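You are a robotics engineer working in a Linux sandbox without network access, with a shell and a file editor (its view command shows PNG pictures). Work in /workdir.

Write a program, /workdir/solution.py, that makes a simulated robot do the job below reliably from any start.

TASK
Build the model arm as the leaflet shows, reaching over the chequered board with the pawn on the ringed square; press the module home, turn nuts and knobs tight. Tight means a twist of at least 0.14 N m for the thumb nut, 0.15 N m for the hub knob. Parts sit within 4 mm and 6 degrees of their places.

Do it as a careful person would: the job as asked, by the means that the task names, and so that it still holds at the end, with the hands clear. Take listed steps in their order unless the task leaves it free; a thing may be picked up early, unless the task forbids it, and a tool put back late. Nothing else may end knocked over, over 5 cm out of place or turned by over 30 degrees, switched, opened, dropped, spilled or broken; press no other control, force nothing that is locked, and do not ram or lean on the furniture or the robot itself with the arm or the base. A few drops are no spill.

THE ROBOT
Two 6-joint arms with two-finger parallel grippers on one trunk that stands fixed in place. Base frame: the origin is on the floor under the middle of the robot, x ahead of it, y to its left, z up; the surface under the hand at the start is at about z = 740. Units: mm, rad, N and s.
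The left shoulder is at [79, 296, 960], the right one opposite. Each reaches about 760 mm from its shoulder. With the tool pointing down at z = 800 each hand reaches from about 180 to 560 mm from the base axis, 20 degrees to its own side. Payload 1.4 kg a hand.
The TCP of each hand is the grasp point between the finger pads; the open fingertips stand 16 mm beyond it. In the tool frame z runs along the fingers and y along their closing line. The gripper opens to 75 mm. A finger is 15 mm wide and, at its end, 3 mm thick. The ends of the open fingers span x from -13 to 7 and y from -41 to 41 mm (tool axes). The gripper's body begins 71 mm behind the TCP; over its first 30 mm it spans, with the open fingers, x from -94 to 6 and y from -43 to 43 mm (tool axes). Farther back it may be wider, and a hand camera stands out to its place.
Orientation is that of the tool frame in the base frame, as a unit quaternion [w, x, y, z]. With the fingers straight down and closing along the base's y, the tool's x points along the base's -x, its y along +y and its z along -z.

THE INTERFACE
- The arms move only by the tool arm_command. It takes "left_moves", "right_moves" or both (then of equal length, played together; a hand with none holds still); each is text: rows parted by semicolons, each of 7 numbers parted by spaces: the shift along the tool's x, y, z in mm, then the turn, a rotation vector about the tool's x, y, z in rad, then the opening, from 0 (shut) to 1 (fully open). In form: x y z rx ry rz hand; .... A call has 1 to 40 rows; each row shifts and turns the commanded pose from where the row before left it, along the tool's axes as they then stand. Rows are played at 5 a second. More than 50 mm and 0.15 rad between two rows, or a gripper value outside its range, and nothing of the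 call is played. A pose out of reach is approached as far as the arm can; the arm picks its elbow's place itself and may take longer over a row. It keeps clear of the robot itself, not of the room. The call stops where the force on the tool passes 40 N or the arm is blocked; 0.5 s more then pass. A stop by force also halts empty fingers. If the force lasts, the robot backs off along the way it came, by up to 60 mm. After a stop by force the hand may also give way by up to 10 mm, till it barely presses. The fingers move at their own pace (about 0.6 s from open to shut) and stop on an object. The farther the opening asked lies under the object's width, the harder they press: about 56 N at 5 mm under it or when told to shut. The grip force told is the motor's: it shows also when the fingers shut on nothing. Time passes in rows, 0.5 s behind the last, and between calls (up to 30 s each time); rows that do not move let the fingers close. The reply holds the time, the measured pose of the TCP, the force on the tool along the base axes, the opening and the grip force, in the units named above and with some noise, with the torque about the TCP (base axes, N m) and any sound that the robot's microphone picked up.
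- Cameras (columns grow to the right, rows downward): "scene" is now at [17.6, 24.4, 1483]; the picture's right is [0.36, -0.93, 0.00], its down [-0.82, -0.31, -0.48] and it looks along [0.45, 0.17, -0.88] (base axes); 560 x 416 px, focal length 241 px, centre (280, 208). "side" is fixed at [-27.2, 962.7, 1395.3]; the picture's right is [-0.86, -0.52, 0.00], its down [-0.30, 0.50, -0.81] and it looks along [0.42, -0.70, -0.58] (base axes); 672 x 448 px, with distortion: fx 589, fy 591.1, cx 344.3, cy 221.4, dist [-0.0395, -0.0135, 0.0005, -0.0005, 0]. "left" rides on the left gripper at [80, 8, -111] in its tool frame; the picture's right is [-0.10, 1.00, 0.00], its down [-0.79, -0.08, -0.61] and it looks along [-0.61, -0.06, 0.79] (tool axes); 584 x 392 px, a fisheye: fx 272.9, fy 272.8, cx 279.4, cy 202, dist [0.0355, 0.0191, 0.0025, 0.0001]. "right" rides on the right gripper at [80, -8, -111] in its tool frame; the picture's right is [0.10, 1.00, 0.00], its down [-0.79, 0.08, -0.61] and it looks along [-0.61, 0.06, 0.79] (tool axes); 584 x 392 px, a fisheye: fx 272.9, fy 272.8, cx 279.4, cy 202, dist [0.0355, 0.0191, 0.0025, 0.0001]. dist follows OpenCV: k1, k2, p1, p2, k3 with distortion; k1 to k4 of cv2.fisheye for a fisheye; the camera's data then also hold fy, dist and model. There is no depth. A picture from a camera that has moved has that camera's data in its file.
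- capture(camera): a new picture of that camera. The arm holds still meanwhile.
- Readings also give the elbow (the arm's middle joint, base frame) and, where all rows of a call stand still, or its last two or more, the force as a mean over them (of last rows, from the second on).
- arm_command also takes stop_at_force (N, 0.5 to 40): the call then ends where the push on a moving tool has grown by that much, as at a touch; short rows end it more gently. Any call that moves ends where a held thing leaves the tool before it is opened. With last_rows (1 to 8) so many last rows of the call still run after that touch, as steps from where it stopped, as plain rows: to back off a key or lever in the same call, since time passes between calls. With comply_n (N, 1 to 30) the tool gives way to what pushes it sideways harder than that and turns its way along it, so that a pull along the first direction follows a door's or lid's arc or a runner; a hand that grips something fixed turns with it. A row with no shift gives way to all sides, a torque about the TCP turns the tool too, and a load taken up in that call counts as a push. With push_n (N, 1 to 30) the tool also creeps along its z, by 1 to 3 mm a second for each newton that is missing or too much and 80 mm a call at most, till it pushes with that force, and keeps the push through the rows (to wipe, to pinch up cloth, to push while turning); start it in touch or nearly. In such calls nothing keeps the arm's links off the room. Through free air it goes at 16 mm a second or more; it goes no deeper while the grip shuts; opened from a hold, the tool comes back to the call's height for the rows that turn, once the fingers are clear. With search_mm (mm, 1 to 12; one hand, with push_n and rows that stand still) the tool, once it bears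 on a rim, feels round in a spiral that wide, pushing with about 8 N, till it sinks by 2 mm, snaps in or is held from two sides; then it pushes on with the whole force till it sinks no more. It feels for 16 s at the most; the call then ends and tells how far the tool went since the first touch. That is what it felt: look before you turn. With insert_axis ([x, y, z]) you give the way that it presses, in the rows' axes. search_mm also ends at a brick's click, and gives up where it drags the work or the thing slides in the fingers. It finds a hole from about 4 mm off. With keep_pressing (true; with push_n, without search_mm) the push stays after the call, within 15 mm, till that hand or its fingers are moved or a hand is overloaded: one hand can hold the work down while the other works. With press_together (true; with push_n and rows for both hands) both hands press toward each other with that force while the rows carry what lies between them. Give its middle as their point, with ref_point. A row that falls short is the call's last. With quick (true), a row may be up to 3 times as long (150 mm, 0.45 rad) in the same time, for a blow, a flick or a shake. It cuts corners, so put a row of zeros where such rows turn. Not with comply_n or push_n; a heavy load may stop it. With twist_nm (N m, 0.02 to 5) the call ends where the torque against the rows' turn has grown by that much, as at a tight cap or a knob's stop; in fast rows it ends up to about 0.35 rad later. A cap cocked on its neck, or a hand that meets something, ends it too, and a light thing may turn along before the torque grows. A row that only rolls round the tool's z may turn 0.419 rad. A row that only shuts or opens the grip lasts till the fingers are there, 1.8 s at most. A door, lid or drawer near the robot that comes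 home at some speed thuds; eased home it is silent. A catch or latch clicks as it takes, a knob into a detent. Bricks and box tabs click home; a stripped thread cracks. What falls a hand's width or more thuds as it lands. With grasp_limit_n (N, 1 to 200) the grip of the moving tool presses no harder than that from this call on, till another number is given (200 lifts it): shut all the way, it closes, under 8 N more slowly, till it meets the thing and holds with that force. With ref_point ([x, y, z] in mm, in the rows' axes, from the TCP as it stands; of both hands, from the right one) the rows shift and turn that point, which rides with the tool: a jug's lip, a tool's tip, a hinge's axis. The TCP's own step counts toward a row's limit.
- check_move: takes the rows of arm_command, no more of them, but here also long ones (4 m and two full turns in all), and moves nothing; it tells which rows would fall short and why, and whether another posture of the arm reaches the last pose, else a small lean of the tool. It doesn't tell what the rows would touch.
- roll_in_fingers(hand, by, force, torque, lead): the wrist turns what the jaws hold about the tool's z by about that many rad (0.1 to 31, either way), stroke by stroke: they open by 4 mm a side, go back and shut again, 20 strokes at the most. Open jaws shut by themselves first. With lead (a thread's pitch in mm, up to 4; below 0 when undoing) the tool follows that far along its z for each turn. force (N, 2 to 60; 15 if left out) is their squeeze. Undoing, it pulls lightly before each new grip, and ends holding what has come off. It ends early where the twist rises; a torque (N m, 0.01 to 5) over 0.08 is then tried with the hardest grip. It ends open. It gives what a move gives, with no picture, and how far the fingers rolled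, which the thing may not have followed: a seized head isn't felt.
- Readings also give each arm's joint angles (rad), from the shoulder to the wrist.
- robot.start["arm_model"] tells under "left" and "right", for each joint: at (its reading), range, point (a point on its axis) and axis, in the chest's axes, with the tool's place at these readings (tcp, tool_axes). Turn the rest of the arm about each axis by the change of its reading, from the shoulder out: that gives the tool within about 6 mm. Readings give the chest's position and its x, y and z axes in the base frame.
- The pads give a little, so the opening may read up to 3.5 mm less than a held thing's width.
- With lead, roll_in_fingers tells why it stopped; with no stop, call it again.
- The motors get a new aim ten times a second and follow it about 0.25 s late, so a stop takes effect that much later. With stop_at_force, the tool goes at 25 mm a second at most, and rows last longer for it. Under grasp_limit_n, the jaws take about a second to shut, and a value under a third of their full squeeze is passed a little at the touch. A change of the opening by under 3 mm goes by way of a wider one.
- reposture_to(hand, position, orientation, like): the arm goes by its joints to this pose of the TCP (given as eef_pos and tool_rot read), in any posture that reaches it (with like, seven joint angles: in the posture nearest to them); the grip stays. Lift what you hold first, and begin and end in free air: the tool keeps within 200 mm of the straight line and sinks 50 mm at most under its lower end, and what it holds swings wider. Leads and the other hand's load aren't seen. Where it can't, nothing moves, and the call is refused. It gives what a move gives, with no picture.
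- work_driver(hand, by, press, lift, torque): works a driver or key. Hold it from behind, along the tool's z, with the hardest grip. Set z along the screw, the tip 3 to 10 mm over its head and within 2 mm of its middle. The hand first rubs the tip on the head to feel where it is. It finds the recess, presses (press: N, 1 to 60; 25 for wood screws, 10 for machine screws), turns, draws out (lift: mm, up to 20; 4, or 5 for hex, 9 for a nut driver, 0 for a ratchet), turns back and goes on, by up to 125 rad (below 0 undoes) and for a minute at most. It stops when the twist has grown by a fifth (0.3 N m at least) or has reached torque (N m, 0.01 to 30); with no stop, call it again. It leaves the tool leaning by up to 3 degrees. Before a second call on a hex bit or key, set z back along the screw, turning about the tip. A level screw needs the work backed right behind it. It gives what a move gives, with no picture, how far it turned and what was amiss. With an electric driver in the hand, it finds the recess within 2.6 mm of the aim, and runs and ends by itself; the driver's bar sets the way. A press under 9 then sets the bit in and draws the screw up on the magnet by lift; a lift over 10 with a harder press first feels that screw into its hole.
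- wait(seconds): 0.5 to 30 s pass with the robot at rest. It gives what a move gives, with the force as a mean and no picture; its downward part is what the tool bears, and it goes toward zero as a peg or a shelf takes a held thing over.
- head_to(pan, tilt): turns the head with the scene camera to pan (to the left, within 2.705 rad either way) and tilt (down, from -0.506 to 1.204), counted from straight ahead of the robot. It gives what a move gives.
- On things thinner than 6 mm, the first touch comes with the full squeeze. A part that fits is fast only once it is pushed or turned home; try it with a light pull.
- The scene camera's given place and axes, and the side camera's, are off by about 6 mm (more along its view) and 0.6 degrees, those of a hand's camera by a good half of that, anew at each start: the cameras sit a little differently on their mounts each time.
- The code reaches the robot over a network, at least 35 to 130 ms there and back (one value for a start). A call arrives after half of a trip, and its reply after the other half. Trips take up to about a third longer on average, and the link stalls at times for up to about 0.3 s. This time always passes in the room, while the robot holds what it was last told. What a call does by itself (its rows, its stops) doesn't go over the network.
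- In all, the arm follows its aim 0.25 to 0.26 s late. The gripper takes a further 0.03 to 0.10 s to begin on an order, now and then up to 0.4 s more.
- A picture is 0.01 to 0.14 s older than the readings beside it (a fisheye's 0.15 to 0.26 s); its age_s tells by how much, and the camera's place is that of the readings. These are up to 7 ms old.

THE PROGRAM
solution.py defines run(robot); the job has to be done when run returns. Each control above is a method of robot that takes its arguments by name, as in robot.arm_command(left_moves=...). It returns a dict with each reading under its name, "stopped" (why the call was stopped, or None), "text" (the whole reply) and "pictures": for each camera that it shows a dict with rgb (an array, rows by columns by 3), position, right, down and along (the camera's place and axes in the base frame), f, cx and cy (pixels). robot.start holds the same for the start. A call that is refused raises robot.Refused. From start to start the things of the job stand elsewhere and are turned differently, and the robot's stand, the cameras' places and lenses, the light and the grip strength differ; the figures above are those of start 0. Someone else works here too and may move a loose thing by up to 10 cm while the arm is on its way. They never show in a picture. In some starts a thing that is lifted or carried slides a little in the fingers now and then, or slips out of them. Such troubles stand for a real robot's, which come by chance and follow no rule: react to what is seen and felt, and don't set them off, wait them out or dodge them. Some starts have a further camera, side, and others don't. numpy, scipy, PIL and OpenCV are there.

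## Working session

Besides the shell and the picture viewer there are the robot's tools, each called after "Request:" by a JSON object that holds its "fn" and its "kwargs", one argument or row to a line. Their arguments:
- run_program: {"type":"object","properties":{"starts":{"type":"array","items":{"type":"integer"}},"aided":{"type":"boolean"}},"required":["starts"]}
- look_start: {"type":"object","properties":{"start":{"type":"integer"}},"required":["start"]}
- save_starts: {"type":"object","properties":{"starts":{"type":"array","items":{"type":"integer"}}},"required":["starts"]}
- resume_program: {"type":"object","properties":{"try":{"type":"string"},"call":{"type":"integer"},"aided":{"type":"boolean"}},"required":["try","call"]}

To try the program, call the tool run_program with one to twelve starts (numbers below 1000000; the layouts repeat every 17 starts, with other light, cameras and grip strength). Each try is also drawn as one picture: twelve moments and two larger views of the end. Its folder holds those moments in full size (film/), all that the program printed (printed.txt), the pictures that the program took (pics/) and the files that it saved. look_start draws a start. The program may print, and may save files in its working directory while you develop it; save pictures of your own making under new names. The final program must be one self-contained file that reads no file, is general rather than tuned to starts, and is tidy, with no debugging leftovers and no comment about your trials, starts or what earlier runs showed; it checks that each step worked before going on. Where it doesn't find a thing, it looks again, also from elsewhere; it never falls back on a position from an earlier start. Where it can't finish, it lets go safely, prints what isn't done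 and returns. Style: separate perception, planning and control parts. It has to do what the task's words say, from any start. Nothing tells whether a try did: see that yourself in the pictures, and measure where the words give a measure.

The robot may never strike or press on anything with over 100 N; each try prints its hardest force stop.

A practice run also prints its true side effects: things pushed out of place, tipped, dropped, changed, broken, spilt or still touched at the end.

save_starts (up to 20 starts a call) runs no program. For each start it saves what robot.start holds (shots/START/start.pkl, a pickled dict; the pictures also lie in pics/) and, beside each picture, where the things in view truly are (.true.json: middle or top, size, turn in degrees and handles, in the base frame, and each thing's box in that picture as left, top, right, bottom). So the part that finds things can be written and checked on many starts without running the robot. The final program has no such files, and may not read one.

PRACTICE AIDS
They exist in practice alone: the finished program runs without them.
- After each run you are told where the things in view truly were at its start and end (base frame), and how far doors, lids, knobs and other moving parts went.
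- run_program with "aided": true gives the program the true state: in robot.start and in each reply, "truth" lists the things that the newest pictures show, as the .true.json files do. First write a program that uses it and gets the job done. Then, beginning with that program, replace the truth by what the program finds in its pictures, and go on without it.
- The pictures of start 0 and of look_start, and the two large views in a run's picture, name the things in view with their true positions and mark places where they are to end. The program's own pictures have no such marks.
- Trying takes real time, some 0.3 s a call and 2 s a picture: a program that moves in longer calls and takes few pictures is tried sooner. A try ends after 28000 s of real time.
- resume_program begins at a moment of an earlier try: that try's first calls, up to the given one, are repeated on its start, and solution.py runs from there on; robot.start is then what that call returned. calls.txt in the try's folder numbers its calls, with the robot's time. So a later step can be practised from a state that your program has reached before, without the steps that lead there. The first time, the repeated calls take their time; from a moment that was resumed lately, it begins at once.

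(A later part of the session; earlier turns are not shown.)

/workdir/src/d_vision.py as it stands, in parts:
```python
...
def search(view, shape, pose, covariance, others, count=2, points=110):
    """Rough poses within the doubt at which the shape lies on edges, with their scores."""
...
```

Request:
{"fn": "run_program", "kwargs": {
  "starts": [0,1,2,3,4,6,7,8,9,10,11,12],
  "aided": true
}}

```text
start 0: the program ran to its end; ended at 357 s after 227 calls; force stops 0; side effects: none; picture: runs/014_start0/film.png
truly, at the start (base frame, mm): chequered baseboard middle [446.0, 176.0, 777.0], turned -88.0 degrees; model pawn middle [247.0, -23.0, 752.0], turned -9.0 degrees; driver board middle [285.0, 490.0, 748.0], turned 112.0 degrees; battery pack middle [390.0, -46.0, 749.0], turned -125.0 degrees; shoulder servo middle [595.0, 500.0, 776.0], turned -128.0 degrees; clamp bar middle [378.0, 456.0, 743.0], turned 53.0 degrees; servo horn middle [622.0, 263.0, 748.0], turned 150.0 degrees; upper arm middle [483.0, 598.0, 763.0], turned -13.0 degrees; counterweight middle [250.0, 63.0, 747.0], turned 172.0 degrees; counterweight middle [296.0, 129.0, 747.0], turned -37.0 degrees; elbow servo middle [292.0, -88.0, 776.0], turned 173.0 degrees; servo horn middle [300.0, -146.0, 748.0], turned 38.0 degrees; forearm middle [417.0, -232.0, 749.0], turned 167.0 degrees; finger servo middle [314.0, -6.0, 758.0], turned -140.0 degrees; model gripper middle [484.0, -74.0, 799.0], turned -84.0 degrees; push rod middle [595.0, -26.0, 743.0], turned -93.0 degrees
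truly, at the end (base frame, mm): chequered baseboard middle [485.0, 269.0, 777.0], turned -81.0 degrees; model pawn middle [451.0, 226.0, 772.0], turned 104.0 degrees; driver board middle [416.0, 369.0, 773.0], turned -81.0 degrees; battery pack middle [435.0, 304.0, 769.0], turned -81.0 degrees; shoulder servo middle [516.0, 375.0, 796.0], turned -82.0 degrees; clamp bar middle [523.0, 315.0, 763.0], turned -82.0 degrees; servo horn middle [622.0, 263.0, 748.0], turned 150.0 degrees; upper arm middle [483.0, 598.0, 763.0], turned -13.0 degrees; counterweight middle [250.0, 63.0, 747.0], turned 172.0 degrees; counterweight middle [296.0, 129.0, 747.0], turned -37.0 degrees; elbow servo middle [292.0, -88.0, 776.0], turned 173.0 degrees; servo horn middle [300.0, -146.0, 748.0], turned 38.0 degrees; forearm middle [417.0, -232.0, 749.0], turned 167.0 degrees; finger servo middle [314.0, -6.0, 758.0], turned -140.0 degrees; model gripper middle [484.0, -74.0, 799.0], turned -84.0 degrees; push rod middle [595.0, -26.0, 743.0], turned -93.0 degrees
0:44 1:26 2:28 3:39 4:31 5:92 6 FAIL the fingers have landed on something

start 1: the program ran to its end; ended at 1499 s after 835 calls; force stops 0; side effects: none; picture: runs/014_start1/film.png
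truly, at the start (base frame, mm): chequered baseboard middle [462.0, 173.0, 777.0], turned -1.0 degrees; model pawn middle [448.0, -69.0, 752.0], turned -38.0 degrees; driver board middle [259.0, 347.0, 748.0], turned -138.0 degrees; battery pack middle [247.0, 120.0, 749.0], turned -30.0 degrees; shoulder servo middle [556.0, 351.0, 776.0], turned 100.0 degrees; clamp bar middle [409.0, 396.0, 743.0], turned 28.0 degrees; servo horn middle [342.0, 365.0, 748.0], turned 80.0 degrees; upper arm middle [313.0, 566.0, 763.0], turned 158.0 degrees; counterweight middle [588.0, -334.0, 747.0], turned 36.0 degrees; counterweight middle [297.0, -9.0, 747.0], turned 131.0 degrees; elbow servo middle [298.0, -75.0, 776.0], turned 106.0 degrees; servo horn middle [297.0, -213.0, 748.0], turned 49.0 degrees; forearm middle [324.0, -293.0, 749.0], turned -172.0 degrees; finger servo middle [301.0, 38.0, 758.0], turned -167.0 degrees; model gripper middle [436.0, -171.0, 799.0], turned -91.0 degrees; push rod middle [601.0, -59.0, 743.0], turned -111.0 degrees
truly, at the end (base frame, mm): chequered baseboard middle [461.0, 174.0, 777.0], turned -1.0 degrees; model pawn middle [502.0, 135.0, 772.0], turned -98.0 degrees; driver board middle [350.0, 124.0, 773.0], turned -1.0 degrees; battery pack middle [418.0, 130.0, 769.0], turned 179.0 degrees; shoulder servo middle [362.0, 224.0, 796.0], turned -2.0 degrees; clamp bar middle [372.0, 224.0, 799.0], turned -3.0 degrees; servo horn middle [372.0, 224.0, 811.0], turned 178.0 degrees; upper arm middle [406.0, 222.0, 836.0], turned -3.0 degrees; counterweight middle [314.0, 226.0, 833.0], turned 36.0 degrees; counterweight middle [314.0, 227.0, 848.0], turned 129.0 degrees; elbow servo middle [491.0, 219.0, 856.0], turned -3.0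 degrees; servo horn middle [501.0, 218.0, 872.0], turned 85.0 degrees; forearm middle [500.0, 200.0, 883.0], turned -95.0 degrees; finger servo middle [301.0, 38.0, 758.0], turned -167.0 degrees; model gripper middle [436.0, -171.0, 799.0], turned -91.0 degrees; push rod middle [601.0, -59.0, 743.0], turned -111.0 degrees
0:44 1:57 2:29 3:77 4:38 5:29 6:229 7:213 8:28 9:36 10:219 11:74 12:31 13:40 14:66 15:71 16 FAIL the part is not seen in the fingers

start 2: the program ran to its end; ended at 2717 s after 1276 calls; force stops 0; side effects: none; picture: runs/014_start2/film.png
truly, at the start (base frame, mm): chequered baseboard middle [490.0, 33.0, 777.0], turned -92.0 degrees; model pawn middle [349.0, 22.0, 752.0], turned -127.0 degrees; driver board middle [341.0, 274.0, 748.0], turned 156.0 degrees; battery pack middle [356.0, -198.0, 749.0], turned 141.0 degrees; shoulder servo middle [660.0, 153.0, 776.0], turned 145.0 degrees; clamp bar middle [534.0, 468.0, 743.0], turned -82.0 degrees; servo horn middle [664.0, 253.0, 748.0], turned 35.0 degrees; upper arm middle [679.0, 389.0, 763.0], turned 169.0 degrees; counterweight middle [536.0, -444.0, 747.0], turned -149.0 degrees; counterweight middle [338.0, -271.0, 747.0], turned -129.0 degrees; elbow servo middle [315.0, -109.0, 776.0], turned -114.0 degrees; servo horn middle [709.0, -168.0, 748.0], turned 48.0 degrees; forearm middle [391.0, -443.0, 749.0], turned 149.0 degrees; finger servo middle [416.0, -251.0, 758.0], turned 109.0 degrees; model gripper middle [560.0, -235.0, 799.0], turned -80.0 degrees; push rod middle [643.0, -4.0, 743.0], turned 78.0 degrees
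truly, at the end (base frame, mm): chequered baseboard middle [490.0, 34.0, 777.0], turned -92.0 degrees; model pawn middle [454.0, 2.0, 772.0], turned -72.0 degrees; driver board middle [442.0, 145.0, 773.0], turned -92.0 degrees; battery pack middle [447.0, 77.0, 769.0], turned 88.0 degrees; shoulder servo middle [541.0, 132.0, 796.0], turned -92.0 degrees; clamp bar middle [538.0, 73.0, 763.0], turned 91.0 degrees; servo horn middle [541.0, 122.0, 812.0], turned 90.0 degrees; upper arm middle [540.0, 88.0, 836.0], turned -90.0 degrees; counterweight middle [541.0, 180.0, 848.0], turned 92.0 degrees; counterweight middle [540.0, 180.0, 833.0], turned 111.0 degrees; elbow servo middle [540.0, 3.0, 857.0], turned -90.0 degrees; servo horn middle [540.0, -7.0, 872.0], turned 89.0 degrees; forearm middle [381.0, -370.0, 775.0], turned 89.0 degrees; finger servo middle [416.0, -251.0, 758.0], turned 109.0 degrees; model gripper middle [381.0, -305.0, 790.0], turned 89.0 degrees; push rod middle [643.0, -4.0, 743.0], turned 78.0 degrees
0:41 1:32 2:34 3:34 4:59 5:60 6:363 7:323 8:34 9:64 10:429 11:70 12:70 13:38 14:79 15:32 16:564 17 FAIL the part is nowhere to be seen

start 3: the program ran to its end; ended at 2278 s after 1173 calls; force stops 0; side effects: none; picture: runs/014_start3/film.png
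truly, at the start (base frame, mm): chequered baseboard middle [425.0, 174.0, 777.0], turned -91.0 degrees; model pawn middle [310.0, -27.0, 752.0], turned -160.0 degrees; driver board middle [291.0, 436.0, 748.0], turned 92.0 degrees; battery pack middle [243.0, 235.0, 749.0], turned -14.0 degrees; shoulder servo middle [497.0, 494.0, 776.0], turned -59.0 degrees; clamp bar middle [401.0, 397.0, 743.0], turned -99.0 degrees; servo horn middle [657.0, 527.0, 748.0], turned 170.0 degrees; upper arm middle [416.0, 555.0, 763.0], turned 0.0 degrees; counterweight middle [261.0, 89.0, 747.0], turned -55.0 degrees; counterweight middle [613.0, -166.0, 747.0], turned -147.0 degrees; elbow servo middle [585.0, -276.0, 776.0], turned 120.0 degrees; servo horn middle [559.0, 42.0, 748.0], turned -104.0 degrees; forearm middle [349.0, -140.0, 749.0], turned 68.0 degrees; finger servo middle [276.0, -170.0, 758.0], turned 34.0 degrees; model gripper middle [580.0, -63.0, 799.0], turned -113.0 degrees; push rod middle [572.0, 174.0, 743.0], turned -82.0 degrees
truly, at the end (base frame, mm): chequered baseboard middle [427.0, 175.0, 777.0], turned -92.0 degrees; driver board middle [377.0, 287.0, 773.0], turned -92.0 degrees; battery pack middle [383.0, 218.0, 769.0], turned 88.0 degrees; shoulder servo middle [477.0, 274.0, 796.0], turned -92.0 degrees; clamp bar middle [478.0, 264.0, 799.0], turned -93.0 degrees; servo horn middle [477.0, 264.0, 811.0], turned 177.0 degrees; upper arm middle [474.0, 230.0, 836.0], turned -95.0 degrees; counterweight middle [483.0, 322.0, 833.0], turned 152.0 degrees; counterweight middle [482.0, 322.0, 848.0], turned 126.0 degrees; elbow servo middle [465.0, 145.0, 857.0], turned -95.0 degrees; servo horn middle [464.0, 135.0, 872.0], turned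 -96.0 degrees; forearm middle [445.0, 138.0, 882.0], turned 173.0 degrees; finger servo middle [508.0, 130.0, 901.0], turned 173.0 degrees; model gripper middle [380.0, 145.0, 865.0], turned -7.0 degrees; push rod middle [436.0, 50.0, 763.0], turned 165.0 degrees; radio module middle [377.0, 279.0, 777.0], turned -89.0 degrees
0:46 1:26 2:29 3:33 4:27 5:38 6:207 7:336 8:55 9:33 10:538 11:69 12:114 13:78 14:60 15:35 16:264 17:48 18:40 19:149

start 4: the program ran to its end; ended at 1324 s after 664 calls; force stops 0; side effects: arm upper is still touched; picture: runs/014_start4/film.png
truly, at the start (base frame, mm): chequered baseboard middle [477.0, 163.0, 777.0], turned -91.0 degrees; model pawn middle [460.0, -191.0, 752.0], turned 63.0 degrees; driver board middle [312.0, 399.0, 748.0], turned -161.0 degrees; battery pack middle [277.0, 22.0, 749.0], turned 114.0 degrees; shoulder servo middle [251.0, 302.0, 776.0], turned -53.0 degrees; clamp bar middle [557.0, 571.0, 743.0], turned 8.0 degrees; servo horn middle [388.0, 380.0, 748.0], turned 141.0 degrees; upper arm middle [338.0, 573.0, 763.0], turned -2.0 degrees; counterweight middle [266.0, -113.0, 747.0], turned 38.0 degrees; counterweight middle [494.0, -118.0, 747.0], turned 173.0 degrees; elbow servo middle [333.0, -71.0, 776.0], turned -68.0 degrees; servo horn middle [433.0, -72.0, 748.0], turned 174.0 degrees; forearm middle [335.0, -230.0, 749.0], turned 3.0 degrees; finger servo middle [386.0, -107.0, 758.0], turned -63.0 degrees; model gripper middle [514.0, -53.0, 799.0], turned -93.0 degrees; push rod middle [479.0, 456.0, 743.0], turned -173.0 degrees
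truly, at the end (base frame, mm): chequered baseboard middle [502.0, 166.0, 777.0], turned -63.0 degrees; model pawn middle [483.0, 114.0, 772.0], turned 3.0 degrees; driver board middle [406.0, 241.0, 773.0], turned -63.0 degrees; battery pack middle [443.0, 183.0, 769.0], turned -63.0 degrees; shoulder servo middle [499.0, 277.0, 796.0], turned -63.0 degrees; clamp bar middle [504.0, 268.0, 799.0], turned 116.0 degrees; servo horn middle [537.0, 241.0, 777.0], turned 27.0 degrees; upper arm middle [286.0, 460.0, 946.0], turned 35.0 degrees; counterweight middle [266.0, -113.0, 747.0], turned 38.0 degrees; counterweight middle [494.0, -118.0, 747.0], turned 173.0 degrees; elbow servo middle [333.0, -71.0, 776.0], turned -68.0 degrees; servo horn middle [433.0, -72.0, 748.0], turned 174.0 degrees; forearm middle [335.0, -230.0, 749.0], turned 3.0 degrees; finger servo middle [386.0, -107.0, 758.0], turned -63.0 degrees; model gripper middle [514.0, -53.0, 799.0], turned -93.0 degrees; push rod middle [479.0, 456.0, 743.0], turned -173.0 degrees
0:77 1:34 2:24 3:36 4:27 5:30 6:243 7:411 8:30 9 FAIL there is no room to put it down

start 6: the program ran to its end; ended at 2048 s after 1048 calls; force stops 0; side effects: arm rod is still touched; picture: runs/014_start6/film.png
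truly, at the start (base frame, mm): chequered baseboard middle [437.0, 130.0, 777.0], turned -90.0 degrees; model pawn middle [439.0, -193.0, 752.0], turned 159.0 degrees; driver board middle [273.0, 341.0, 748.0], turned 93.0 degrees; battery pack middle [261.0, 173.0, 749.0], turned -76.0 degrees; shoulder servo middle [591.0, 233.0, 776.0], turned 54.0 degrees; clamp bar middle [346.0, 624.0, 743.0], turned 155.0 degrees; servo horn middle [457.0, 592.0, 748.0], turned -85.0 degrees; upper arm middle [442.0, 490.0, 763.0], turned -1.0 degrees; counterweight middle [351.0, -253.0, 747.0], turned 162.0 degrees; counterweight middle [250.0, 8.0, 747.0], turned 37.0 degrees; elbow servo middle [339.0, -155.0, 776.0], turned 164.0 degrees; servo horn middle [364.0, -68.0, 748.0], turned 29.0 degrees; forearm middle [555.0, -313.0, 749.0], turned 1.0 degrees; finger servo middle [278.0, -100.0, 758.0], turned 1.0 degrees; model gripper middle [454.0, -87.0, 799.0], turned -108.0 degrees; push rod middle [579.0, 44.0, 743.0], turned -92.0 degrees
truly, at the end (base frame, mm): chequered baseboard middle [438.0, 130.0, 777.0], turned -90.0 degrees; model pawn middle [401.0, 91.0, 772.0], turned 98.0 degrees; driver board middle [385.0, 241.0, 773.0], turned -91.0 degrees; battery pack middle [393.0, 172.0, 769.0], turned -90.0 degrees; shoulder servo middle [485.0, 230.0, 796.0], turned -91.0 degrees; clamp bar middle [486.0, 220.0, 799.0], turned 89.0 degrees; servo horn middle [485.0, 220.0, 811.0], turned -92.0 degrees; upper arm middle [485.0, 186.0, 836.0], turned -92.0 degrees; counterweight middle [488.0, 278.0, 848.0], turned 70.0 degrees; counterweight middle [488.0, 278.0, 833.0], turned 22.0 degrees; elbow servo middle [482.0, 101.0, 856.0], turned -92.0 degrees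; servo horn middle [482.0, 90.0, 872.0], turned 179.0 degrees; forearm middle [463.0, 91.0, 883.0], turned 177.0 degrees; finger servo middle [526.0, 88.0, 900.0], turned -2.0 degrees; model gripper middle [397.0, 95.0, 868.0], turned 177.0 degrees; push rod middle [577.0, 44.0, 754.0], turned -92.0 degrees
0:48 1:32 2:29 3:38 4:34 5:78 6:230 7:327 8:110 9:30 10:443 11:29 12:66 13:56 14:35 15:76 16:254 17:40 18:26 19 FAIL there is no free way

start 7: the program ran to its end; ended at 1961 s after 1012 calls; force stops 0; side effects: none; picture: runs/014_start7/film.png
truly, at the start (base frame, mm): chequered baseboard middle [463.0, 55.0, 777.0], turned -87.0 degrees; model pawn middle [464.0, -185.0, 752.0], turned 76.0 degrees; driver board middle [262.0, 331.0, 748.0], turned -98.0 degrees; battery pack middle [288.0, 163.0, 749.0], turned 90.0 degrees; shoulder servo middle [233.0, 227.0, 776.0], turned 32.0 degrees; clamp bar middle [471.0, 332.0, 743.0], turned -54.0 degrees; servo horn middle [360.0, 267.0, 748.0], turned 9.0 degrees; upper arm middle [396.0, 442.0, 763.0], turned -167.0 degrees; counterweight middle [274.0, -133.0, 747.0], turned -171.0 degrees; counterweight middle [246.0, -233.0, 747.0], turned 122.0 degrees; elbow servo middle [402.0, -176.0, 776.0], turned -42.0 degrees; servo horn middle [312.0, -311.0, 748.0], turned -10.0 degrees; forearm middle [432.0, -354.0, 749.0], turned -3.0 degrees; finger servo middle [559.0, -248.0, 758.0], turned 158.0 degrees; model gripper middle [548.0, -184.0, 799.0], turned -87.0 degrees; push rod middle [616.0, -95.0, 743.0], turned -89.0 degrees
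truly, at the end (base frame, mm): chequered baseboard middle [463.0, 56.0, 777.0], turned -87.0 degrees; model pawn middle [429.0, 15.0, 772.0], turned -38.0 degrees; driver board middle [404.0, 163.0, 773.0], turned -87.0 degrees; battery pack middle [416.0, 95.0, 769.0], turned 94.0 degrees; shoulder servo middle [504.0, 159.0, 796.0], turned -87.0 degrees; clamp bar middle [505.0, 149.0, 799.0], turned -87.0 degrees; servo horn middle [505.0, 149.0, 811.0], turned 2.0 degrees; upper arm middle [505.0, 115.0, 836.0], turned -89.0 degrees; counterweight middle [503.0, 207.0, 833.0], turned -170.0 degrees; counterweight middle [503.0, 207.0, 848.0], turned -29.0 degrees; elbow servo middle [507.0, 29.0, 856.0], turned -89.0 degrees; servo horn middle [508.0, 19.0, 872.0], turned 94.0 degrees; forearm middle [489.0, 17.0, 883.0], turned -173.0 degrees; finger servo middle [559.0, -248.0, 758.0], turned 158.0 degrees; model gripper middle [548.0, -184.0, 799.0], turned -87.0 degrees; push rod middle [616.0, -95.0, 743.0], turned -89.0 degrees
0:45 1:37 2:27 3:34 4:30 5:33 6:237 7:316 8:32 9:34 10:459 11:39 12:70 13:37 14:40 15:67 16 FAIL the fingers have landed on something

start 8: the program ran to its end; ended at 3711 s after 1939 calls; force stops 0; side effects: none; picture: runs/014_start8/film.png
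truly, at the start (base frame, mm): chequered baseboard middle [511.0, -12.0, 777.0], turned -91.0 degrees; model pawn middle [308.0, -176.0, 752.0], turned -82.0 degrees; driver board middle [364.0, 327.0, 748.0], turned 137.0 degrees; battery pack middle [314.0, -53.0, 749.0], turned 32.0 degrees; shoulder servo middle [312.0, 241.0, 776.0], turned 73.0 degrees; clamp bar middle [301.0, 103.0, 743.0], turned -133.0 degrees; servo horn middle [512.0, 309.0, 748.0], turned -148.0 degrees; upper arm middle [523.0, 471.0, 763.0], turned 67.0 degrees; counterweight middle [483.0, -312.0, 747.0], turned 61.0 degrees; counterweight middle [371.0, -212.0, 747.0], turned -166.0 degrees; elbow servo middle [499.0, -220.0, 776.0], turned -105.0 degrees; servo horn middle [392.0, -277.0, 748.0], turned -89.0 degrees; forearm middle [376.0, -448.0, 749.0], turned 165.0 degrees; finger servo middle [428.0, -232.0, 758.0], turned 87.0 degrees; model gripper middle [627.0, -250.0, 799.0], turned -98.0 degrees; push rod middle [655.0, 68.0, 743.0], turned 86.0 degrees
truly, at the end (base frame, mm): chequered baseboard middle [510.0, -3.0, 777.0], turned -89.0 degrees; model pawn middle [473.0, -45.0, 772.0], turned -156.0 degrees; driver board middle [455.0, 105.0, 773.0], turned -89.0 degrees; battery pack middle [465.0, 37.0, 769.0], turned 91.0 degrees; shoulder servo middle [555.0, 97.0, 797.0], turned -89.0 degrees; clamp bar middle [563.0, 39.0, 763.0], turned 90.0 degrees; servo horn middle [555.0, 87.0, 812.0], turned 92.0 degrees; upper arm middle [556.0, 52.0, 835.0], turned -88.0 degrees; counterweight middle [553.0, 143.0, 851.0], turned 151.0 degrees; counterweight middle [552.0, 144.0, 836.0], turned -74.0 degrees; elbow servo middle [558.0, -35.0, 852.0], turned -88.0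 degrees; servo horn middle [559.0, -46.0, 868.0], turned -88.0 degrees; forearm middle [540.0, -47.0, 878.0], turned -178.0 degrees; finger servo middle [428.0, -232.0, 758.0], turned 87.0 degrees; model gripper middle [319.0, -302.0, 752.0], turned -151.0 degrees; push rod middle [655.0, 68.0, 743.0], turned 86.0 degrees
0:40 1:50 2:26 3:35 4:39 5:616 6:656 7:342 8:33 9:36 10:456 11:179 12:64 13:34 14:46 15:33 16:561 17 FAIL the part is nowhere to be seen

start 9: the program ran to its end; ended at 1592 s after 768 calls; force stops 2, the hardest at 40 N; side effects: none; picture: runs/014_start9/film.png
truly, at the start (base frame, mm): chequered baseboard middle [493.0, 36.0, 777.0], turned -88.0 degrees; model pawn middle [359.0, 155.0, 752.0], turned -117.0 degrees; driver board middle [311.0, 282.0, 748.0], turned 113.0 degrees; battery pack middle [306.0, 125.0, 749.0], turned 10.0 degrees; shoulder servo middle [391.0, 240.0, 776.0], turned 65.0 degrees; clamp bar middle [539.0, 297.0, 743.0], turned 137.0 degrees; servo horn middle [647.0, 172.0, 748.0], turned 93.0 degrees; upper arm middle [528.0, 449.0, 763.0], turned -2.0 degrees; counterweight middle [335.0, -117.0, 747.0], turned 159.0 degrees; counterweight middle [386.0, -335.0, 747.0], turned -90.0 degrees; elbow servo middle [462.0, -255.0, 776.0], turned 77.0 degrees; servo horn middle [324.0, 49.0, 748.0], turned 90.0 degrees; forearm middle [428.0, -473.0, 749.0], turned -92.0 degrees; finger servo middle [677.0, -228.0, 758.0], turned -101.0 degrees; model gripper middle [555.0, -208.0, 799.0], turned -78.0 degrees; push rod middle [628.0, 5.0, 743.0], turned -98.0 degrees
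truly, at the end (base frame, mm): chequered baseboard middle [571.0, 42.0, 777.0], turned -5.0 degrees; model pawn middle [610.0, 6.0, 772.0], turned -121.0 degrees; driver board middle [457.0, -2.0, 773.0], turned -4.0 degrees; battery pack middle [525.0, 1.0, 769.0], turned 175.0 degrees; shoulder servo middle [475.0, 97.0, 796.0], turned -5.0 degrees; clamp bar middle [485.0, 96.0, 799.0], turned 175.0 degrees; servo horn middle [534.0, 127.0, 768.0], turned 99.0 degrees; upper arm middle [560.0, 93.0, 767.0], turned -78.0 degrees; counterweight middle [335.0, -117.0, 747.0], turned 159.0 degrees; counterweight middle [386.0, -335.0, 747.0], turned -90.0 degrees; elbow servo middle [462.0, -255.0, 776.0], turned 77.0 degrees; servo horn middle [323.0, 47.0, 748.0], turned 88.0 degrees; forearm middle [428.0, -473.0, 749.0], turned -92.0 degrees; finger servo middle [677.0, -228.0, 758.0], turned -101.0 degrees; model gripper middle [555.0, -208.0, 799.0], turned -78.0 degrees; push rod middle [735.0, 58.0, 743.0], turned -94.0 degrees
0:40 1:31 2:33 3:39 4:32 5:32 6:626 7:319 8:29 9 FAIL the part is nowhere to be seen

start 10: the program ran to its end; ended at 3867 s after 2616 calls; force stops 0; side effects: arm rod is still touched; picture: runs/014_start10/film.png
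truly, at the start (base frame, mm): chequered baseboard middle [437.0, -20.0, 777.0], turned -90.0 degrees; model pawn middle [435.0, -309.0, 752.0], turned 4.0 degrees; driver board middle [374.0, 253.0, 748.0], turned -90.0 degrees; battery pack middle [276.0, -122.0, 749.0], turned 97.0 degrees; shoulder servo middle [603.0, 271.0, 776.0], turned -174.0 degrees; clamp bar middle [486.0, 249.0, 743.0], turned 64.0 degrees; servo horn middle [600.0, 78.0, 748.0], turned -57.0 degrees; upper arm middle [362.0, 414.0, 763.0], turned 126.0 degrees; counterweight middle [389.0, -232.0, 747.0], turned 10.0 degrees; counterweight middle [290.0, 17.0, 747.0], turned 38.0 degrees; elbow servo middle [365.0, -370.0, 776.0], turned 35.0 degrees; servo horn middle [624.0, -16.0, 748.0], turned 24.0 degrees; forearm middle [316.0, -489.0, 749.0], turned 172.0 degrees; finger servo middle [255.0, -319.0, 758.0], turned 52.0 degrees; model gripper middle [505.0, -246.0, 799.0], turned -106.0 degrees; push rod middle [564.0, -59.0, 743.0], turned -89.0 degrees
truly, at the end (base frame, mm): chequered baseboard middle [438.0, -19.0, 777.0], turned -90.0 degrees; model pawn middle [401.0, -57.0, 772.0], turned -173.0 degrees; driver board middle [386.0, 91.0, 773.0], turned -90.0 degrees; battery pack middle [393.0, 23.0, 769.0], turned -91.0 degrees; shoulder servo middle [486.0, 79.0, 797.0], turned -90.0 degrees; clamp bar middle [484.0, 22.0, 763.0], turned -89.0 degrees; servo horn middle [486.0, 69.0, 812.0], turned -5.0 degrees; upper arm middle [481.0, 34.0, 835.0], turned -98.0 degrees; counterweight middle [494.0, 124.0, 852.0], turned -56.0 degrees; counterweight middle [494.0, 125.0, 837.0], turned -61.0 degrees; elbow servo middle [468.0, -52.0, 851.0], turned -98.0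 degrees; servo horn middle [466.0, -63.0, 866.0], turned -9.0 degrees; forearm middle [447.0, -61.0, 876.0], turned 171.0 degrees; finger servo middle [511.0, -62.0, 894.0], turned 171.0 degrees; model gripper middle [383.0, -49.0, 860.0], turned 171.0 degrees; push rod middle [562.0, -60.0, 751.0], turned -89.0 degrees
0:45 1:48 2:26 3:60 4:28 5:46 6:281 7:344 8:31 9:38 10:2272 11:33 12:130 13:34 14:36 15:30 16:251 17:40 18:30 19 FAIL there is no free way

start 11: the program ran to its end; ended at 1339 s after 715 calls; force stops 0; side effects: none; picture: runs/014_start11/film.png
truly, at the start (base frame, mm): chequered baseboard middle [487.0, 130.0, 777.0], turned -90.0 degrees; model pawn middle [359.0, 112.0, 752.0], turned -36.0 degrees; driver board middle [298.0, 418.0, 748.0], turned -3.0 degrees; battery pack middle [327.0, 206.0, 749.0], turned 32.0 degrees; shoulder servo middle [300.0, 509.0, 776.0], turned -157.0 degrees; clamp bar middle [602.0, 351.0, 743.0], turned -122.0 degrees; servo horn middle [536.0, 547.0, 748.0], turned -103.0 degrees; upper arm middle [493.0, 450.0, 763.0], turned 11.0 degrees; counterweight middle [336.0, -94.0, 747.0], turned -34.0 degrees; counterweight middle [312.0, -164.0, 747.0], turned 106.0 degrees; elbow servo middle [306.0, -262.0, 776.0], turned -41.0 degrees; servo horn middle [423.0, -112.0, 748.0], turned -42.0 degrees; forearm middle [397.0, -278.0, 749.0], turned -92.0 degrees; finger servo middle [459.0, -196.0, 758.0], turned 166.0 degrees; model gripper middle [535.0, -130.0, 799.0], turned -92.0 degrees; push rod middle [643.0, 51.0, 743.0], turned 102.0 degrees
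truly, at the end (base frame, mm): chequered baseboard middle [487.0, 131.0, 777.0], turned -90.0 degrees; model pawn middle [450.0, 91.0, 772.0], turned -126.0 degrees; driver board middle [434.0, 241.0, 773.0], turned -89.0 degrees; battery pack middle [442.0, 172.0, 769.0], turned 90.0 degrees; shoulder servo middle [535.0, 231.0, 796.0], turned -90.0 degrees; clamp bar middle [534.0, 221.0, 799.0], turned -90.0 degrees; servo horn middle [536.0, 547.0, 748.0], turned -103.0 degrees; upper arm middle [493.0, 450.0, 763.0], turned 11.0 degrees; counterweight middle [336.0, -94.0, 747.0], turned -34.0 degrees; counterweight middle [312.0, -164.0, 747.0], turned 106.0 degrees; elbow servo middle [306.0, -262.0, 776.0], turned -41.0 degrees; servo horn middle [423.0, -112.0, 748.0], turned -42.0 degrees; forearm middle [397.0, -278.0, 749.0], turned -92.0 degrees; finger servo middle [459.0, -196.0, 758.0], turned 166.0 degrees; model gripper middle [535.0, -130.0, 799.0], turned -92.0 degrees; push rod middle [643.0, 51.0, 743.0], turned 102.0 degrees
0:45 1:78 2:41 3:38 4:30 5:386 6:294 7 FAIL the part is nowhere to be seen

start 12: the program ran to its end; ended at 333 s after 215 calls; force stops 0; side effects: none; picture: runs/014_start12/film.png
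truly, at the start (base frame, mm): chequered baseboard middle [487.0, 80.0, 777.0], turned -90.0 degrees; model pawn middle [301.0, 171.0, 752.0], turned 48.0 degrees; driver board middle [341.0, 432.0, 748.0], turned -112.0 degrees; battery pack middle [337.0, 253.0, 749.0], turned -91.0 degrees; shoulder servo middle [607.0, 371.0, 776.0], turned -16.0 degrees; clamp bar middle [462.0, 333.0, 743.0], turned -136.0 degrees; servo horn middle [577.0, 277.0, 748.0], turned -63.0 degrees; upper arm middle [503.0, 472.0, 763.0], turned 4.0 degrees; counterweight middle [341.0, -34.0, 747.0], turned 75.0 degrees; counterweight middle [524.0, -323.0, 747.0], turned 62.0 degrees; elbow servo middle [475.0, -165.0, 776.0], turned 41.0 degrees; servo horn middle [451.0, -275.0, 748.0], turned -46.0 degrees; forearm middle [328.0, -296.0, 749.0], turned -55.0 degrees; finger servo middle [304.0, 120.0, 758.0], turned -35.0 degrees; model gripper middle [564.0, -177.0, 799.0], turned -68.0 degrees; push rod middle [663.0, 170.0, 743.0], turned 106.0 degrees
truly, at the end (base frame, mm): chequered baseboard middle [462.0, 175.0, 777.0], turned -71.0 degrees; model pawn middle [442.0, 125.0, 772.0], turned -19.0 degrees; driver board middle [375.0, 262.0, 773.0], turned -71.0 degrees; battery pack middle [405.0, 200.0, 769.0], turned -71.0 degrees; shoulder servo middle [473.0, 285.0, 796.0], turned -71.0 degrees; clamp bar middle [498.0, 238.0, 763.0], turned 113.0 degrees; servo horn middle [577.0, 278.0, 748.0], turned -64.0 degrees; upper arm middle [503.0, 472.0, 763.0], turned 4.0 degrees; counterweight middle [341.0, -34.0, 747.0], turned 75.0 degrees; counterweight middle [524.0, -323.0, 747.0], turned 62.0 degrees; elbow servo middle [475.0, -165.0, 776.0], turned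 41.0 degrees; servo horn middle [451.0, -275.0, 748.0], turned -46.0 degrees; forearm middle [328.0, -296.0, 749.0], turned -55.0 degrees; finger servo middle [304.0, 120.0, 758.0], turned -35.0 degrees; model gripper middle [564.0, -177.0, 799.0], turned -68.0 degrees; push rod middle [663.0, 170.0, 743.0], turned 106.0 degrees
0:48 1:25 2:23 3:65 4:26 5:57 6 FAIL the fingers have landed on something
```

```bash
cd /workdir; for n in 0 1 2 3 4 6 7 8 9 10 11 12; do echo "-- $n: $(grep -h SETBACK runs/014_start$n/log.txt | cut -d' ' -f1,4- | cut -c1-60 | tr '\n' ';')"; done
```

```text
-- 0: 35 pawn a pose was out of reach;194 first thumb nut the part has moved;197 first thumb nut the part is not where it was;210 first thumb nut the fingers have landed on something;217 first thumb nut the fingers have landed on something;225 first thumb nut the fingers have landed on something;
-- 1: 52 battery the part is not where it was;60 battery a pose was out of reach;767 elbow knob the part is not seen in the fingers;782 elbow knob the part is not seen in the fingers;797 elbow knob the part is not seen in the fingers;813 elbow knob the part is not seen in the fingers;828 elbow knob the part is not seen in the fingers;
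-- 2: 915 elbow knob it does not sit right;1174 model gripper the part does not go in;1209 model gripper it does not sit right;1221 model gripper the part is not seen in the fingers;1229 model gripper the part is not where it was;1274 model gripper the part is nowhere to be seen;
-- 3: 791 second counterweight a pose was out of reach;805 second counterweight stopped in row 7 (left hand): the h;1102 push rod it does not sit right;
-- 4: 45 pawn a pose was out of reach;507 upper arm the part does not go in;574 upper arm the part does not go in;663 upper arm the part does not go in;663 upper arm there is no room to put it down;663 upper arm there is no room to put it down;
-- 6: 1048 push rod there is no free way;1048 push rod there is no free way;1048 push rod there is no free way;1048 push rod there is no free way;1048 push rod there is no free way;
-- 7: 978 elbow knob a pose was out of reach;986 elbow knob the fingers have landed on something;994 elbow knob the fingers have landed on something;1002 elbow knob the fingers have landed on something;1010 elbow knob the fingers have landed on something;
-- 8: 215 clamp bar the part does not go in;290 clamp bar the part does not go in;395 clamp bar the part does not go in;479 clamp bar the part does not go in;1394 first counterweight the part does not go in;1794 model gripper the part does not go in;1802 model gripper the part is not where it was;1847 model gripper the part is nowhere to be seen;1892 model gripper the part is nowhere to be seen;1937 model gripper the part is nowhere to be seen;
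-- 9: 182 first thumb nut stopped in row 2 (left hand): the force ;190 first thumb nut the fingers have landed on something;308 first thumb nut stopped in row 1 (left hand): the force ;629 upper arm it does not sit right;632 upper arm the part is not where it was;676 upper arm the part is nowhere to be seen;721 upper arm the part is nowhere to be seen;766 upper arm the part is nowhere to be seen;
-- 10: 552 shoulder knob stopped in row 1 (left hand): the held thi;2346 second counterweight it does not sit right;2367 second counterweight it does not sit right;2369 second counterweight a pose was out of reach;2616 push rod there is no free way;2616 push rod there is no free way;2616 push rod there is no free way;2616 push rod there is no free way;2616 push rod there is no free way;
-- 11: 107 driver board the part is not where it was;265 clamp bar the part does not go in;364 clamp bar the part does not go in;531 second thumb nut stopped in row 8 (left hand): the held ;576 second thumb nut the part is nowhere to be seen;624 second thumb nut the part is not where it was;668 second thumb nut the part is nowhere to be seen;713 second thumb nut the part is nowhere to be seen;
-- 12: 185 first thumb nut the fingers have landed on something;192 first thumb nut the fingers have landed on something;199 first thumb nut the fingers have landed on something;206 first thumb nut the fingers have landed on something;213 first thumb nut the fingers have landed on something;
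```

```bash
cd /workdir; cat > lg.py <<'E'
import sys,re
run,a=sys.argv[1],sys.argv[2]; pat=sys.argv[3] if len(sys.argv)>3 else '.'
L=open('runs/%s/log.txt'%run.replace(':','_start')).read().split('\n')
if '-' in a: lo,hi=map(int,a.split('-'))
else:
    S={int(l.split()[4]):int(l.split()[0]) for l in L if ' STATE ' in l}; lo=S[int(a)]; hi=S.get(int(a)+1,10**6)
for l in L:
    w=l.split()
    if w and w[0].isdigit() and lo<=int(w[0])<=hi and re.search(pat,l): print(re.sub(r' +',' ',' '.join(w[:1]+w[2:])).replace('-0.0','0').replace('.0 ',' ').replace('.0]',']').replace('0.','.').replace('1.','1.')[:170] if 0 else re.sub(r'(?<![\d])0\.(?=\d)','.',re.sub(r'\.0(?=[ \],]|$)','',' '.join(w[:1]+w[2:])))[:170])
E
python lg.py 014:0 5 '^(?!.*see base)'
```

```text
134 see shoulder servo .61/.62 n254 s2 [-.2 -.5 1.1 .2 -.1 .2]
134 misfit True [.2 .4 .2 .2]
134 truth shoulder servo err [.2 -.5 .3 .2] in board [-100.4 46.5 56] yaw 0 tilt 0 board [446, 176] -88
134 STATE 134 5
134 == clamp bar [('left', (.0), (0, 0, 'x', 25, 1.2, (.0), 0, .0), 0)]
136 see clamp bar .91/.91 n139 s0 [.1 -.3 -.1 -0 -.1 .1]
137 descend [.2 .5 10.1 -0 -.3 .1] -.9
138 descend [.4 .3 4.2 .1 -.2 .2] 1.2
139 descend [-.9 -.7 -1.1 -.2 .1 .2] 1.9
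140 shut 23.9 25 [-.2 -.1 -1 -.1 .2 0]
143 see clamp bar .77/.77 n107 s0 [-.2 0 -.2 .1 .6 -.1]
143 truth clamp bar err [-.3 -.1 1.1 -.4] in board [-68 58.4 110] yaw -180 tilt 0 board [446, 176] -88
144 line [3.8 -13.7 12.9 -1.7 -.8 -0]
145 line [3.6 -13.3 12.1 -2 -1.3 -.2]
146 line [2.6 -12.6 10.4 -1.4 -1 .3]
147 line [2.4 -12 7.7 -1.1 -.7 .2]
148 line [2.8 -12.4 6.4 -1.1 -.1 .1]
149 feel r0 [3 -12.4 25.1 -1.2 -.2 .1] 6.2
150 feel r1.5 [2.5 -12.4 22.5 -1.2 .5 -.1] 6.2
151 feel r0 [2.6 -13 20.8 -1.2 .4 .4] 6.2
152 feel r1.5 [2.5 -13.2 19.7 -1 .4 -0] 5.8
153 feel r2.5 [2 -13.3 17 -.9 .9 .7] 5.6
154 feel r0 [1.9 -15.1 10.2 -1.2 .6 .3] 8
155 feel r1.5 [1.9 -14.8 10.3 -1.2 .6 .1] 8
156 feel r2.5 [2 -15.2 10.1 -1.3 1 .7] 7.7
157 feel r3.5 [2.5 -15.8 9.7 -.8 1.1 1.6] 7.4
158 feel r4.5 [1.8 -16.6 8.9 -1.1 .6 -.1] 7.3
159 feel r5.5 [1.2 -17.2 9.5 -.9 -.4 -2.6] 9.4
160 feel r6.5 [.1 -18.7 9.6 -1.4 -.3 -.8] 6.9
161 feel r7.5 [1.1 -18.1 9.8 -2 -.4 3.4] 8.9
162 feel r8.5 [.9 -17.4 10.9 -2.3 -0 2.1] 8.6
166 see clamp bar .78/.78 n108 s0 [-.1 0 .2 -0 .2 .1]
166 truth clamp bar err [.5 -.2 .5 -.5] in board [-71 58.5 106] yaw -179 tilt 1 board [446, 176] -88
167 line [3 -12.7 16.8 -1.5 -1 -.5]
168 line [2.7 -12.7 14.8 -1.5 -1 -.4]
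169 line [2.4 -13.1 11.6 -1.5 -.9 -.1]
170 line [2.1 -12.9 7.1 -1.3 .1 .3]
171 line [2.1 -12.9 7.1 -1.3 .1 .3]
172 feel r0 [2.2 -12.8 25.5 -1.3 -0 .3] 7.3
173 feel r1.5 [1.7 -12.9 22.9 -1.1 .3 -.3] 5.9
174 feel r0 [2 -13.4 21.6 -1.2 .4 -.1] 7.3
175 feel r1.5 [1.8 -13.2 18.7 -1.2 .7 -.3] 6.2
176 feel r0 [1.7 -13.5 17.1 -1.2 .2 -0] 7.7
177 feel r1.5 [1 -13.5 16.4 -1.2 .6 -.3] 5.1
178 feel r2.5 [1.2 -14 14.3 -.9 .7 .2] 6.1
179 feel r0 [1.6 -14.8 10.8 -1 .2 .1] 9
180 feel r1.5 [1.4 -15.3 10.4 -1.2 .5 -.3] 7.3
181 feel r2.5 [1 -15.7 10 -1.2 1 .3] 7.3
182 feel r3.5 [1.5 -16.5 9.9 -1.2 .9 1.4] 7.1
183 feel r4.5 [1.9 -16.8 9.3 -1.3 .1 -.2] 7.6
184 feel r5.5 [.1 -17.5 8.6 -1.3 -.5 -2.4] 7.7
185 feel r6.5 [-.6 -18.5 7 -1.7 -.5 -.7] 7.1
186 feel r7.5 [-1 -20.6 2.1 -2.2 .1 3.2] 6.9
187 feel r0 [-.5 -19.5 1.3 -2.2 .3 .4] 7.2
188 feel r1.5 [-1.4 -18.9 -0 -1.8 1 -.4] 7.4
192 see clamp bar .34/.38 n126 s4 [-1.2 .5 -.6 0 -.2 1] [.5 .7 -4.8 1 -.8 14.2]
192 misfit False [0 -0 0 0]
192 truth clamp bar err [.8 48.6 35.6 2] in board [-41.5 44.5 23] yaw -2 tilt 180 board [446, 177] -88
192 STATE 192 6
192 == first thumb nut [('left', (.0), (0, 0, 'y', 21, 5, 0, 0, .0), 0)]
```

```bash
cd /workdir; python lg.py 014:1 6 'turned|stroke|misfit|TEXT|feel'; python lg.py 014:6 6 'turned|stroke|misfit|TEXT' | tail -22
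```

```text
187 misfit True [.6 .6 .1 .2]
202 feel r0 [-.9 -.2 .9 .1 .1 -.2] 1.2
206 misfit True [.3 1 .8 0]
206 stroke left 140 .01
208 misfit [.2 6.3 .3 0]
214 turned 0 12 21.3 21.3 10 [1.2 -.9 -2.3 -0 -.2 .5] [3.7, -.3, 0] .07
218 turned 1 12 21.3 21.3 10.2 [.6 -.7 -2.7 .1 -.1 .4] [-4.1, 1.1, .3] .07
222 turned 2 12 21.3 20.9 14.5 [.8 -.2 -1.9 -.1 -.3 .3] [2.4, -.5, .1] .05
226 turned 3 12 20.5 19.8 12.4 [1.5 -.8 -.7 -0 -.2 .6] [1.1, 1.5, -.5] .03
229 misfit [.1 5.2 .2 0]
231 turned 4 12 19.8 19.8 14.8 [.7 .5 -.5 -.1 -.1 .6] [-2.2, -.8, -.5] .04
235 turned 5 12 20.5 20.1 14.2 [.3 -0 -.3 .1 0 .8] [-2.9, 1.3, -1.1] -.02
239 turned 6 12 20.1 20.1 12.8 [1.1 .1 .1 -.2 -.3 .4] [3.2, -1, .9] .05
243 turned 7 12 20.1 20.1 13.5 [-.3 .7 -.2 -.1 -.1 .5] [-.8, .3, -.4] .04
246 misfit [.2 3.9 .3 0]
248 turned 8 12 20.5 20.1 14.1 [-.2 .2 .8 .2 -0 .6] [.9, 0, 2] .06
252 turned 9 12 20.5 20.1 14.3 [-.1 .6 1.3 .1 -0 .7] [2.1, .3, -.1] .06
256 turned 10 12 20.5 20.1 14.5 [.4 0 -.1 -.2 -.4 .7] [2, 0, -.2] .06
260 turned 11 12 20.1 20.1 12.9 [.3 1.2 .8 -.2 -.3 .6] [4, -1.5, -.1] .05
263 misfit [.2 2.6 .7 0]
265 turned 12 12 20.1 20.1 13.6 [.5 .5 .2 -.2 -.2 .7] [2.6, -.3, .2] .05
269 turned 13 12 20.1 20.1 12.6 [.6 .6 -0 -.3 -.3 .4] [1.2, -1.3, -.5] .04
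273 turned 14 12 20.1 20.1 13.4 [-.1 .6 -.2 -.2 -.1 1] [.2, -1, -.4] .03
277 turned 15 12 19.8 20.1 13.8 [.8 -.1 -0 -0 -.4 .7] [-.4, .2, 1.1] .02
280 misfit [.3 1.3 1 0]
282 turned 16 12 20.5 20.5 9.9 [1.4 -.5 .7 -.1 -.5 .3] [.2, -.9, .1] .05
286 turned 17 12 20.9 20.5 8 [2.5 -.6 1.2 -.1 -.9 .8] [2.2, -.9, 1.7] .03
290 turned 18 12 20.9 20.5 9.3 [2.4 -.9 1 0 -.7 .1] [2.7, -.3, .5] -.06
294 turned 19 12 20.9 20.5 8.8 [1.1 -.1 1.1 -.1 -.5 .5] [-4, .7, -.3] .03
297 misfit [.2 1.1 1.2 0]
299 turned 20 12 20.9 20.5 8.3 [2.2 -1 .8 -.1 -.8 .5] [.6, .4, -.5] -.02
303 turned 21 12 20.9 20.5 9.6 [.6 -.2 1 -0 -.2 .4] [-2.6, -1.2, -.6] .03
307 turned 22 12 20.9 20.5 7.7 [1.8 -.3 .6 -.1 -.5 .4] [.8, -.9, -.1] .02
311 turned 23 12 20.9 20.5 9.7 [2.1 -.4 1.2 -.3 -.8 .4] [4, -.2, 1] .1
314 misfit [.3 .8 1.3 0]
316 turned 24 12 20.9 20.5 8.4 [2.4 -.2 1.1 -.3 -.7 .3] [1.7, -1, 1.2] 0
320 misfit True [.5 .6 1.5 0]
220 turned 2 12 19.8 19.8 15.7 [.5 -1.8 -2.9 -.3 .2 .5] [1.9, -1.4, .3] .07
224 turned 3 12 21.2 21.1 12.7 [.2 -1.3 -2.4 -.3 .3 .5] [2.2, -.6, -.2] .03
227 misfit [.5 4.8 1.6 0]
229 turned 4 12 20.6 20.6 8.6 [-.4 -2 -1.1 -.1 0 .7] [-8, 1.8, -.4] .04
233 turned 5 12 20.9 20 10.4 [.1 -1.3 -.3 -.2 -.2 .9] [3, -.3, -.3] 0
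237 turned 6 12 21.2 21.2 12.9 [.7 -1.6 -.2 -.3 -.1 .7] [3.7, -.9, 1] .03
241 turned 7 12 20.5 20 10.1 [.4 -1.5 0 -.4 0 .8] [1, -.4, .5] .02
244 misfit [.6 3 2 0]
246 turned 8 12 21.2 21.1 12.5 [.7 -1.4 .3 -.2 -.3 .8] [6.8, -2.4, .5] .07
250 turned 9 12 20.8 20.6 9.6 [.9 -1.4 .3 -.1 -.5 .5] [6.9, -2.1, .8] .04
254 turned 10 12 20.9 20 8.4 [.8 -.2 1.2 -.1 -.4 .3] [2.9, -1, 1.8] .04
258 turned 11 12 21.2 21.1 13.7 [.9 1.3 1.1 0 -.2 1] [5.9, -1.2, .7] .09
261 misfit [.5 1.1 2.1 0]
263 TEXT stopped in row 16 (left hand): the held thing left the tool; the commanded pose is now the measured one
263 turned 12 12 20.8 6.6 .1 [4.9 -12.6 3.6 -2 -1.6 13.6] [5.6, -1.8, .7] .06
267 turned 13 12 20.4 21.4 11.2 [1.1 1 2.5 .5 -.5 1.4] [5.6, -.9, .3] .05
271 turned 14 12 20.4 21.4 11.5 [.9 1.4 2.4 .4 -.4 1.6] [2.5, -.7, 1.3] .06
275 turned 15 12 20.2 21.4 11.5 [.4 2.2 2.1 .6 -.5 1.3] [-1.2, 1, -.5] .01
278 misfit [.4 1.1 2.3 0]
280 turned 16 12 20 21.4 11.5 [.2 1.5 1.9 .4 -.5 1.2] [-7, 2.2, -1.5] .14
284 turned 17 12 20 21.2 11.8 [.6 1 2.2 0 -.5 1.1] [1.8, .3, -.1] .1
288 misfit True [.3 .3 2.4 0]
```

```bash
cd /workdir; grep -h " stroke " runs/014_start*/log.txt | awk '{printf "%s %d %d; ", $4,$5,$6}'; echo; python lg.py 014:1 10 'stroke|misfit|TEXT|feel|line|knob' | head -40;  python lg.py 014:1 10 'turned' | awk '{printf "%s/%s/%s ", $5,$6,$NF}'; echo;  python lg.py 014:1 755-770 '^(?!.*see base)'
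```

```text
left 140 0; left 160 0; left 200 2; left 190 15; left 180 23; left 90 8; left 10 6; right 200 9; left 180 16; left 70 24; left 190 23; left 90 16; right 100 35; left 200 0; left 200 23; left 60 11; left 200 7; left 200 7; left 200 23; left 200 0; left 200 23; left 80 11; left 200 7; left 200 7; left 190 23; left 60 8; left 90 23; left 100 23; left 100 23; left 100 24; left 100 24; left 50 24; left 170 23; left 70 23; right 90 34; left 100 15; left 100 15; left 100 15; left 100 15; left 190 23; 
485 misfit True [.5 .4 1.7 .1]
485 == shoulder knob [('left', (.0), (0, 0, 'y', 25, 4, 0, 0, .0), 0)]
487 see shoulder knob .58/.58 n100 s0 [.5 -.3 -.6 -.1 .2 0]
495 see shoulder knob .63/.64 n60 s2 [1.1 0 -.7 .1 1.3 .1]
496 line [-.3 -.1 4.8 .6 .1 0]
497 line [.6 -0 4 -0 -.1 -.1]
498 feel r0 [.8 -.5 7.7 0 -.3 .1] 1.1
499 feel r1.5 [1.1 .3 6.5 0 -.2 -.1] .7
500 feel r2.5 [.3 .2 5.7 .1 -0 .1] -.4
501 feel r3.5 [.3 -.8 4.5 0 .1 .1] -.1
502 feel r4.5 [-.9 -1.2 .3 -.3 .1 -.1] -1.6
506 see shoulder knob .68/.68 n100 s1 [.4 -.2 -1.1 -1.2 .9 -0]
506 misfit True [.2 -.6 .6 0]
506 stroke left 200 2.15
508 see shoulder knob .56/.59 n100 s2 [-.5 .6 .2 -.5 -.7 -.1]
508 misfit [5 4.8 2.5 0]
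529 see shoulder knob .55/.58 n96 s7 [-.7 -.1 -2.4 -.5 -.4 .1]
529 misfit [1.3 2.9 1.6 0]
546 see shoulder knob .53/.56 n100 s5 [-.2 -.2 -2.1 .2 -.8 -0] [-.1 0 -2.7 -3.4 -3.5 .2]
546 misfit [2 .7 1.4 0]
563 see shoulder knob .57/.58 n100 s1 [.1 .2 -1.4 -.4 -.3 0]
563 misfit [3.1 -.3 1.4 0]
580 see shoulder knob .55/.55 n99 s1 [-.2 -.3 -.1 .2 -.2 -0]
580 misfit [3.2 -.5 1.5 0]
590 see shoulder knob .61/.62 n73 s2 [-.5 .9 -1.3 .1 -.4 -0]
590 misfit True [2.8 -.6 1.5 0]
25.5/25.1/.03 25.1/25.1/.05 23.6/23.6/.05 25.5/25.5/.04 24.3/23.9/.05 25.5/25.5/.07 25.1/23.9/.04 25.5/25.5/.05 25.1/24.3/.11 25.1/24.3/.02 25.5/23.9/.1 25.5/24.7/.03 25.5/25.1/-.01 25.1/25.1/.06 25.1/25.5/.08 24.3/25.5/.06 24.3/25.5/.08 24.3/25.5/.12 
757 == elbow knob [('left', (.0), (0, 0, 'y', 25, 4, 0, 0, .0), 0)]
760 see elbow knob .72/.71 n100 s1 [1.1 .8 -.6 .3 -.3 -0]
761 descend [.1 1.5 6.3 .3 0 0] .2
762 descend [-.3 1.1 3.3 .3 .1 .1] .5
763 descend [1 -.8 -.2 -.2 -.3 .1] .6
764 shut 24.3 25 [.5 -.4 -.2 -.2 .1 0]
767 see forearm .77/.77 n191 s2 [.1 .5 -.1 -0 -0 0]
767 see upper arm .66/.66 n229 s1 [-.1 .2 -.1 -.1 -.1 -.1]
767 see elbow servo .70/.70 n106 s1 [-0 0 .4 -0 .1 0]
767 see elbow knob .48/.49 n65 s2 [-0 .7 -1.1 -1.2 -.4 0]
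767 SETBACK elbow knob the part is not seen in the fingers
770 set down [.4 -.2 -.3 -.1 -.2 -.1]
```

```bash
cd /workdir; cat show.py; python show.py 014_start1 "760:elbow knob" "767:elbow knob:60" "508:shoulder knob:60" "580:shoulder knob:60" "280:first thumb:40" "314:first thumb:40"
```

```text
"""show.py RUN out call[:thing] ... : zoomed overlays of the logged fits"""
from dev import *
d='runs/'+sys.argv[1]; start,R=record(d); F=shots(d+'/fits.pkl')
SH={s.name:s.kind.shape for s in STEPS}|{BOARD:BASEBOARD.shape,STAND:STAND_SHAPE}
ims=[]
for a in sys.argv[2:]:
    n,th,*h=a.split(':'); n=int(n)
    c=[c for c in R if c['n']==n][0]; k,p=picture(d,c)
    fs=[f for f in F if f[0]==n]
    f=[f for f in fs if f[1].startswith(th)][-1]
    v=View(p,f[2]); v.hand=Shape(f[5])
    shapes=[SH[g[1]].at(f[2]@inverse(g[2])@g[3]) for g in fs]
    px=v.project(SH[f[1]].at(f[3]).corners); cc=(px.min(0)+px.max(0))/2; hh=float(h[0]) if h else np.ptp(px,axis=0).max()/2+25
    ims.append(overlay(v,[Shape(edges=np.zeros((0,10)))],size=620,box_=(*cc,hh)))
    ims.append(overlay(v,shapes,joined(shapes),size=620,box_=(*cc,hh)))
rows=[np.hstack(ims[i:i+2]) for i in range(0,len(ims),2)]
cv2.imwrite('v/show.png',np.vstack(rows))
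```

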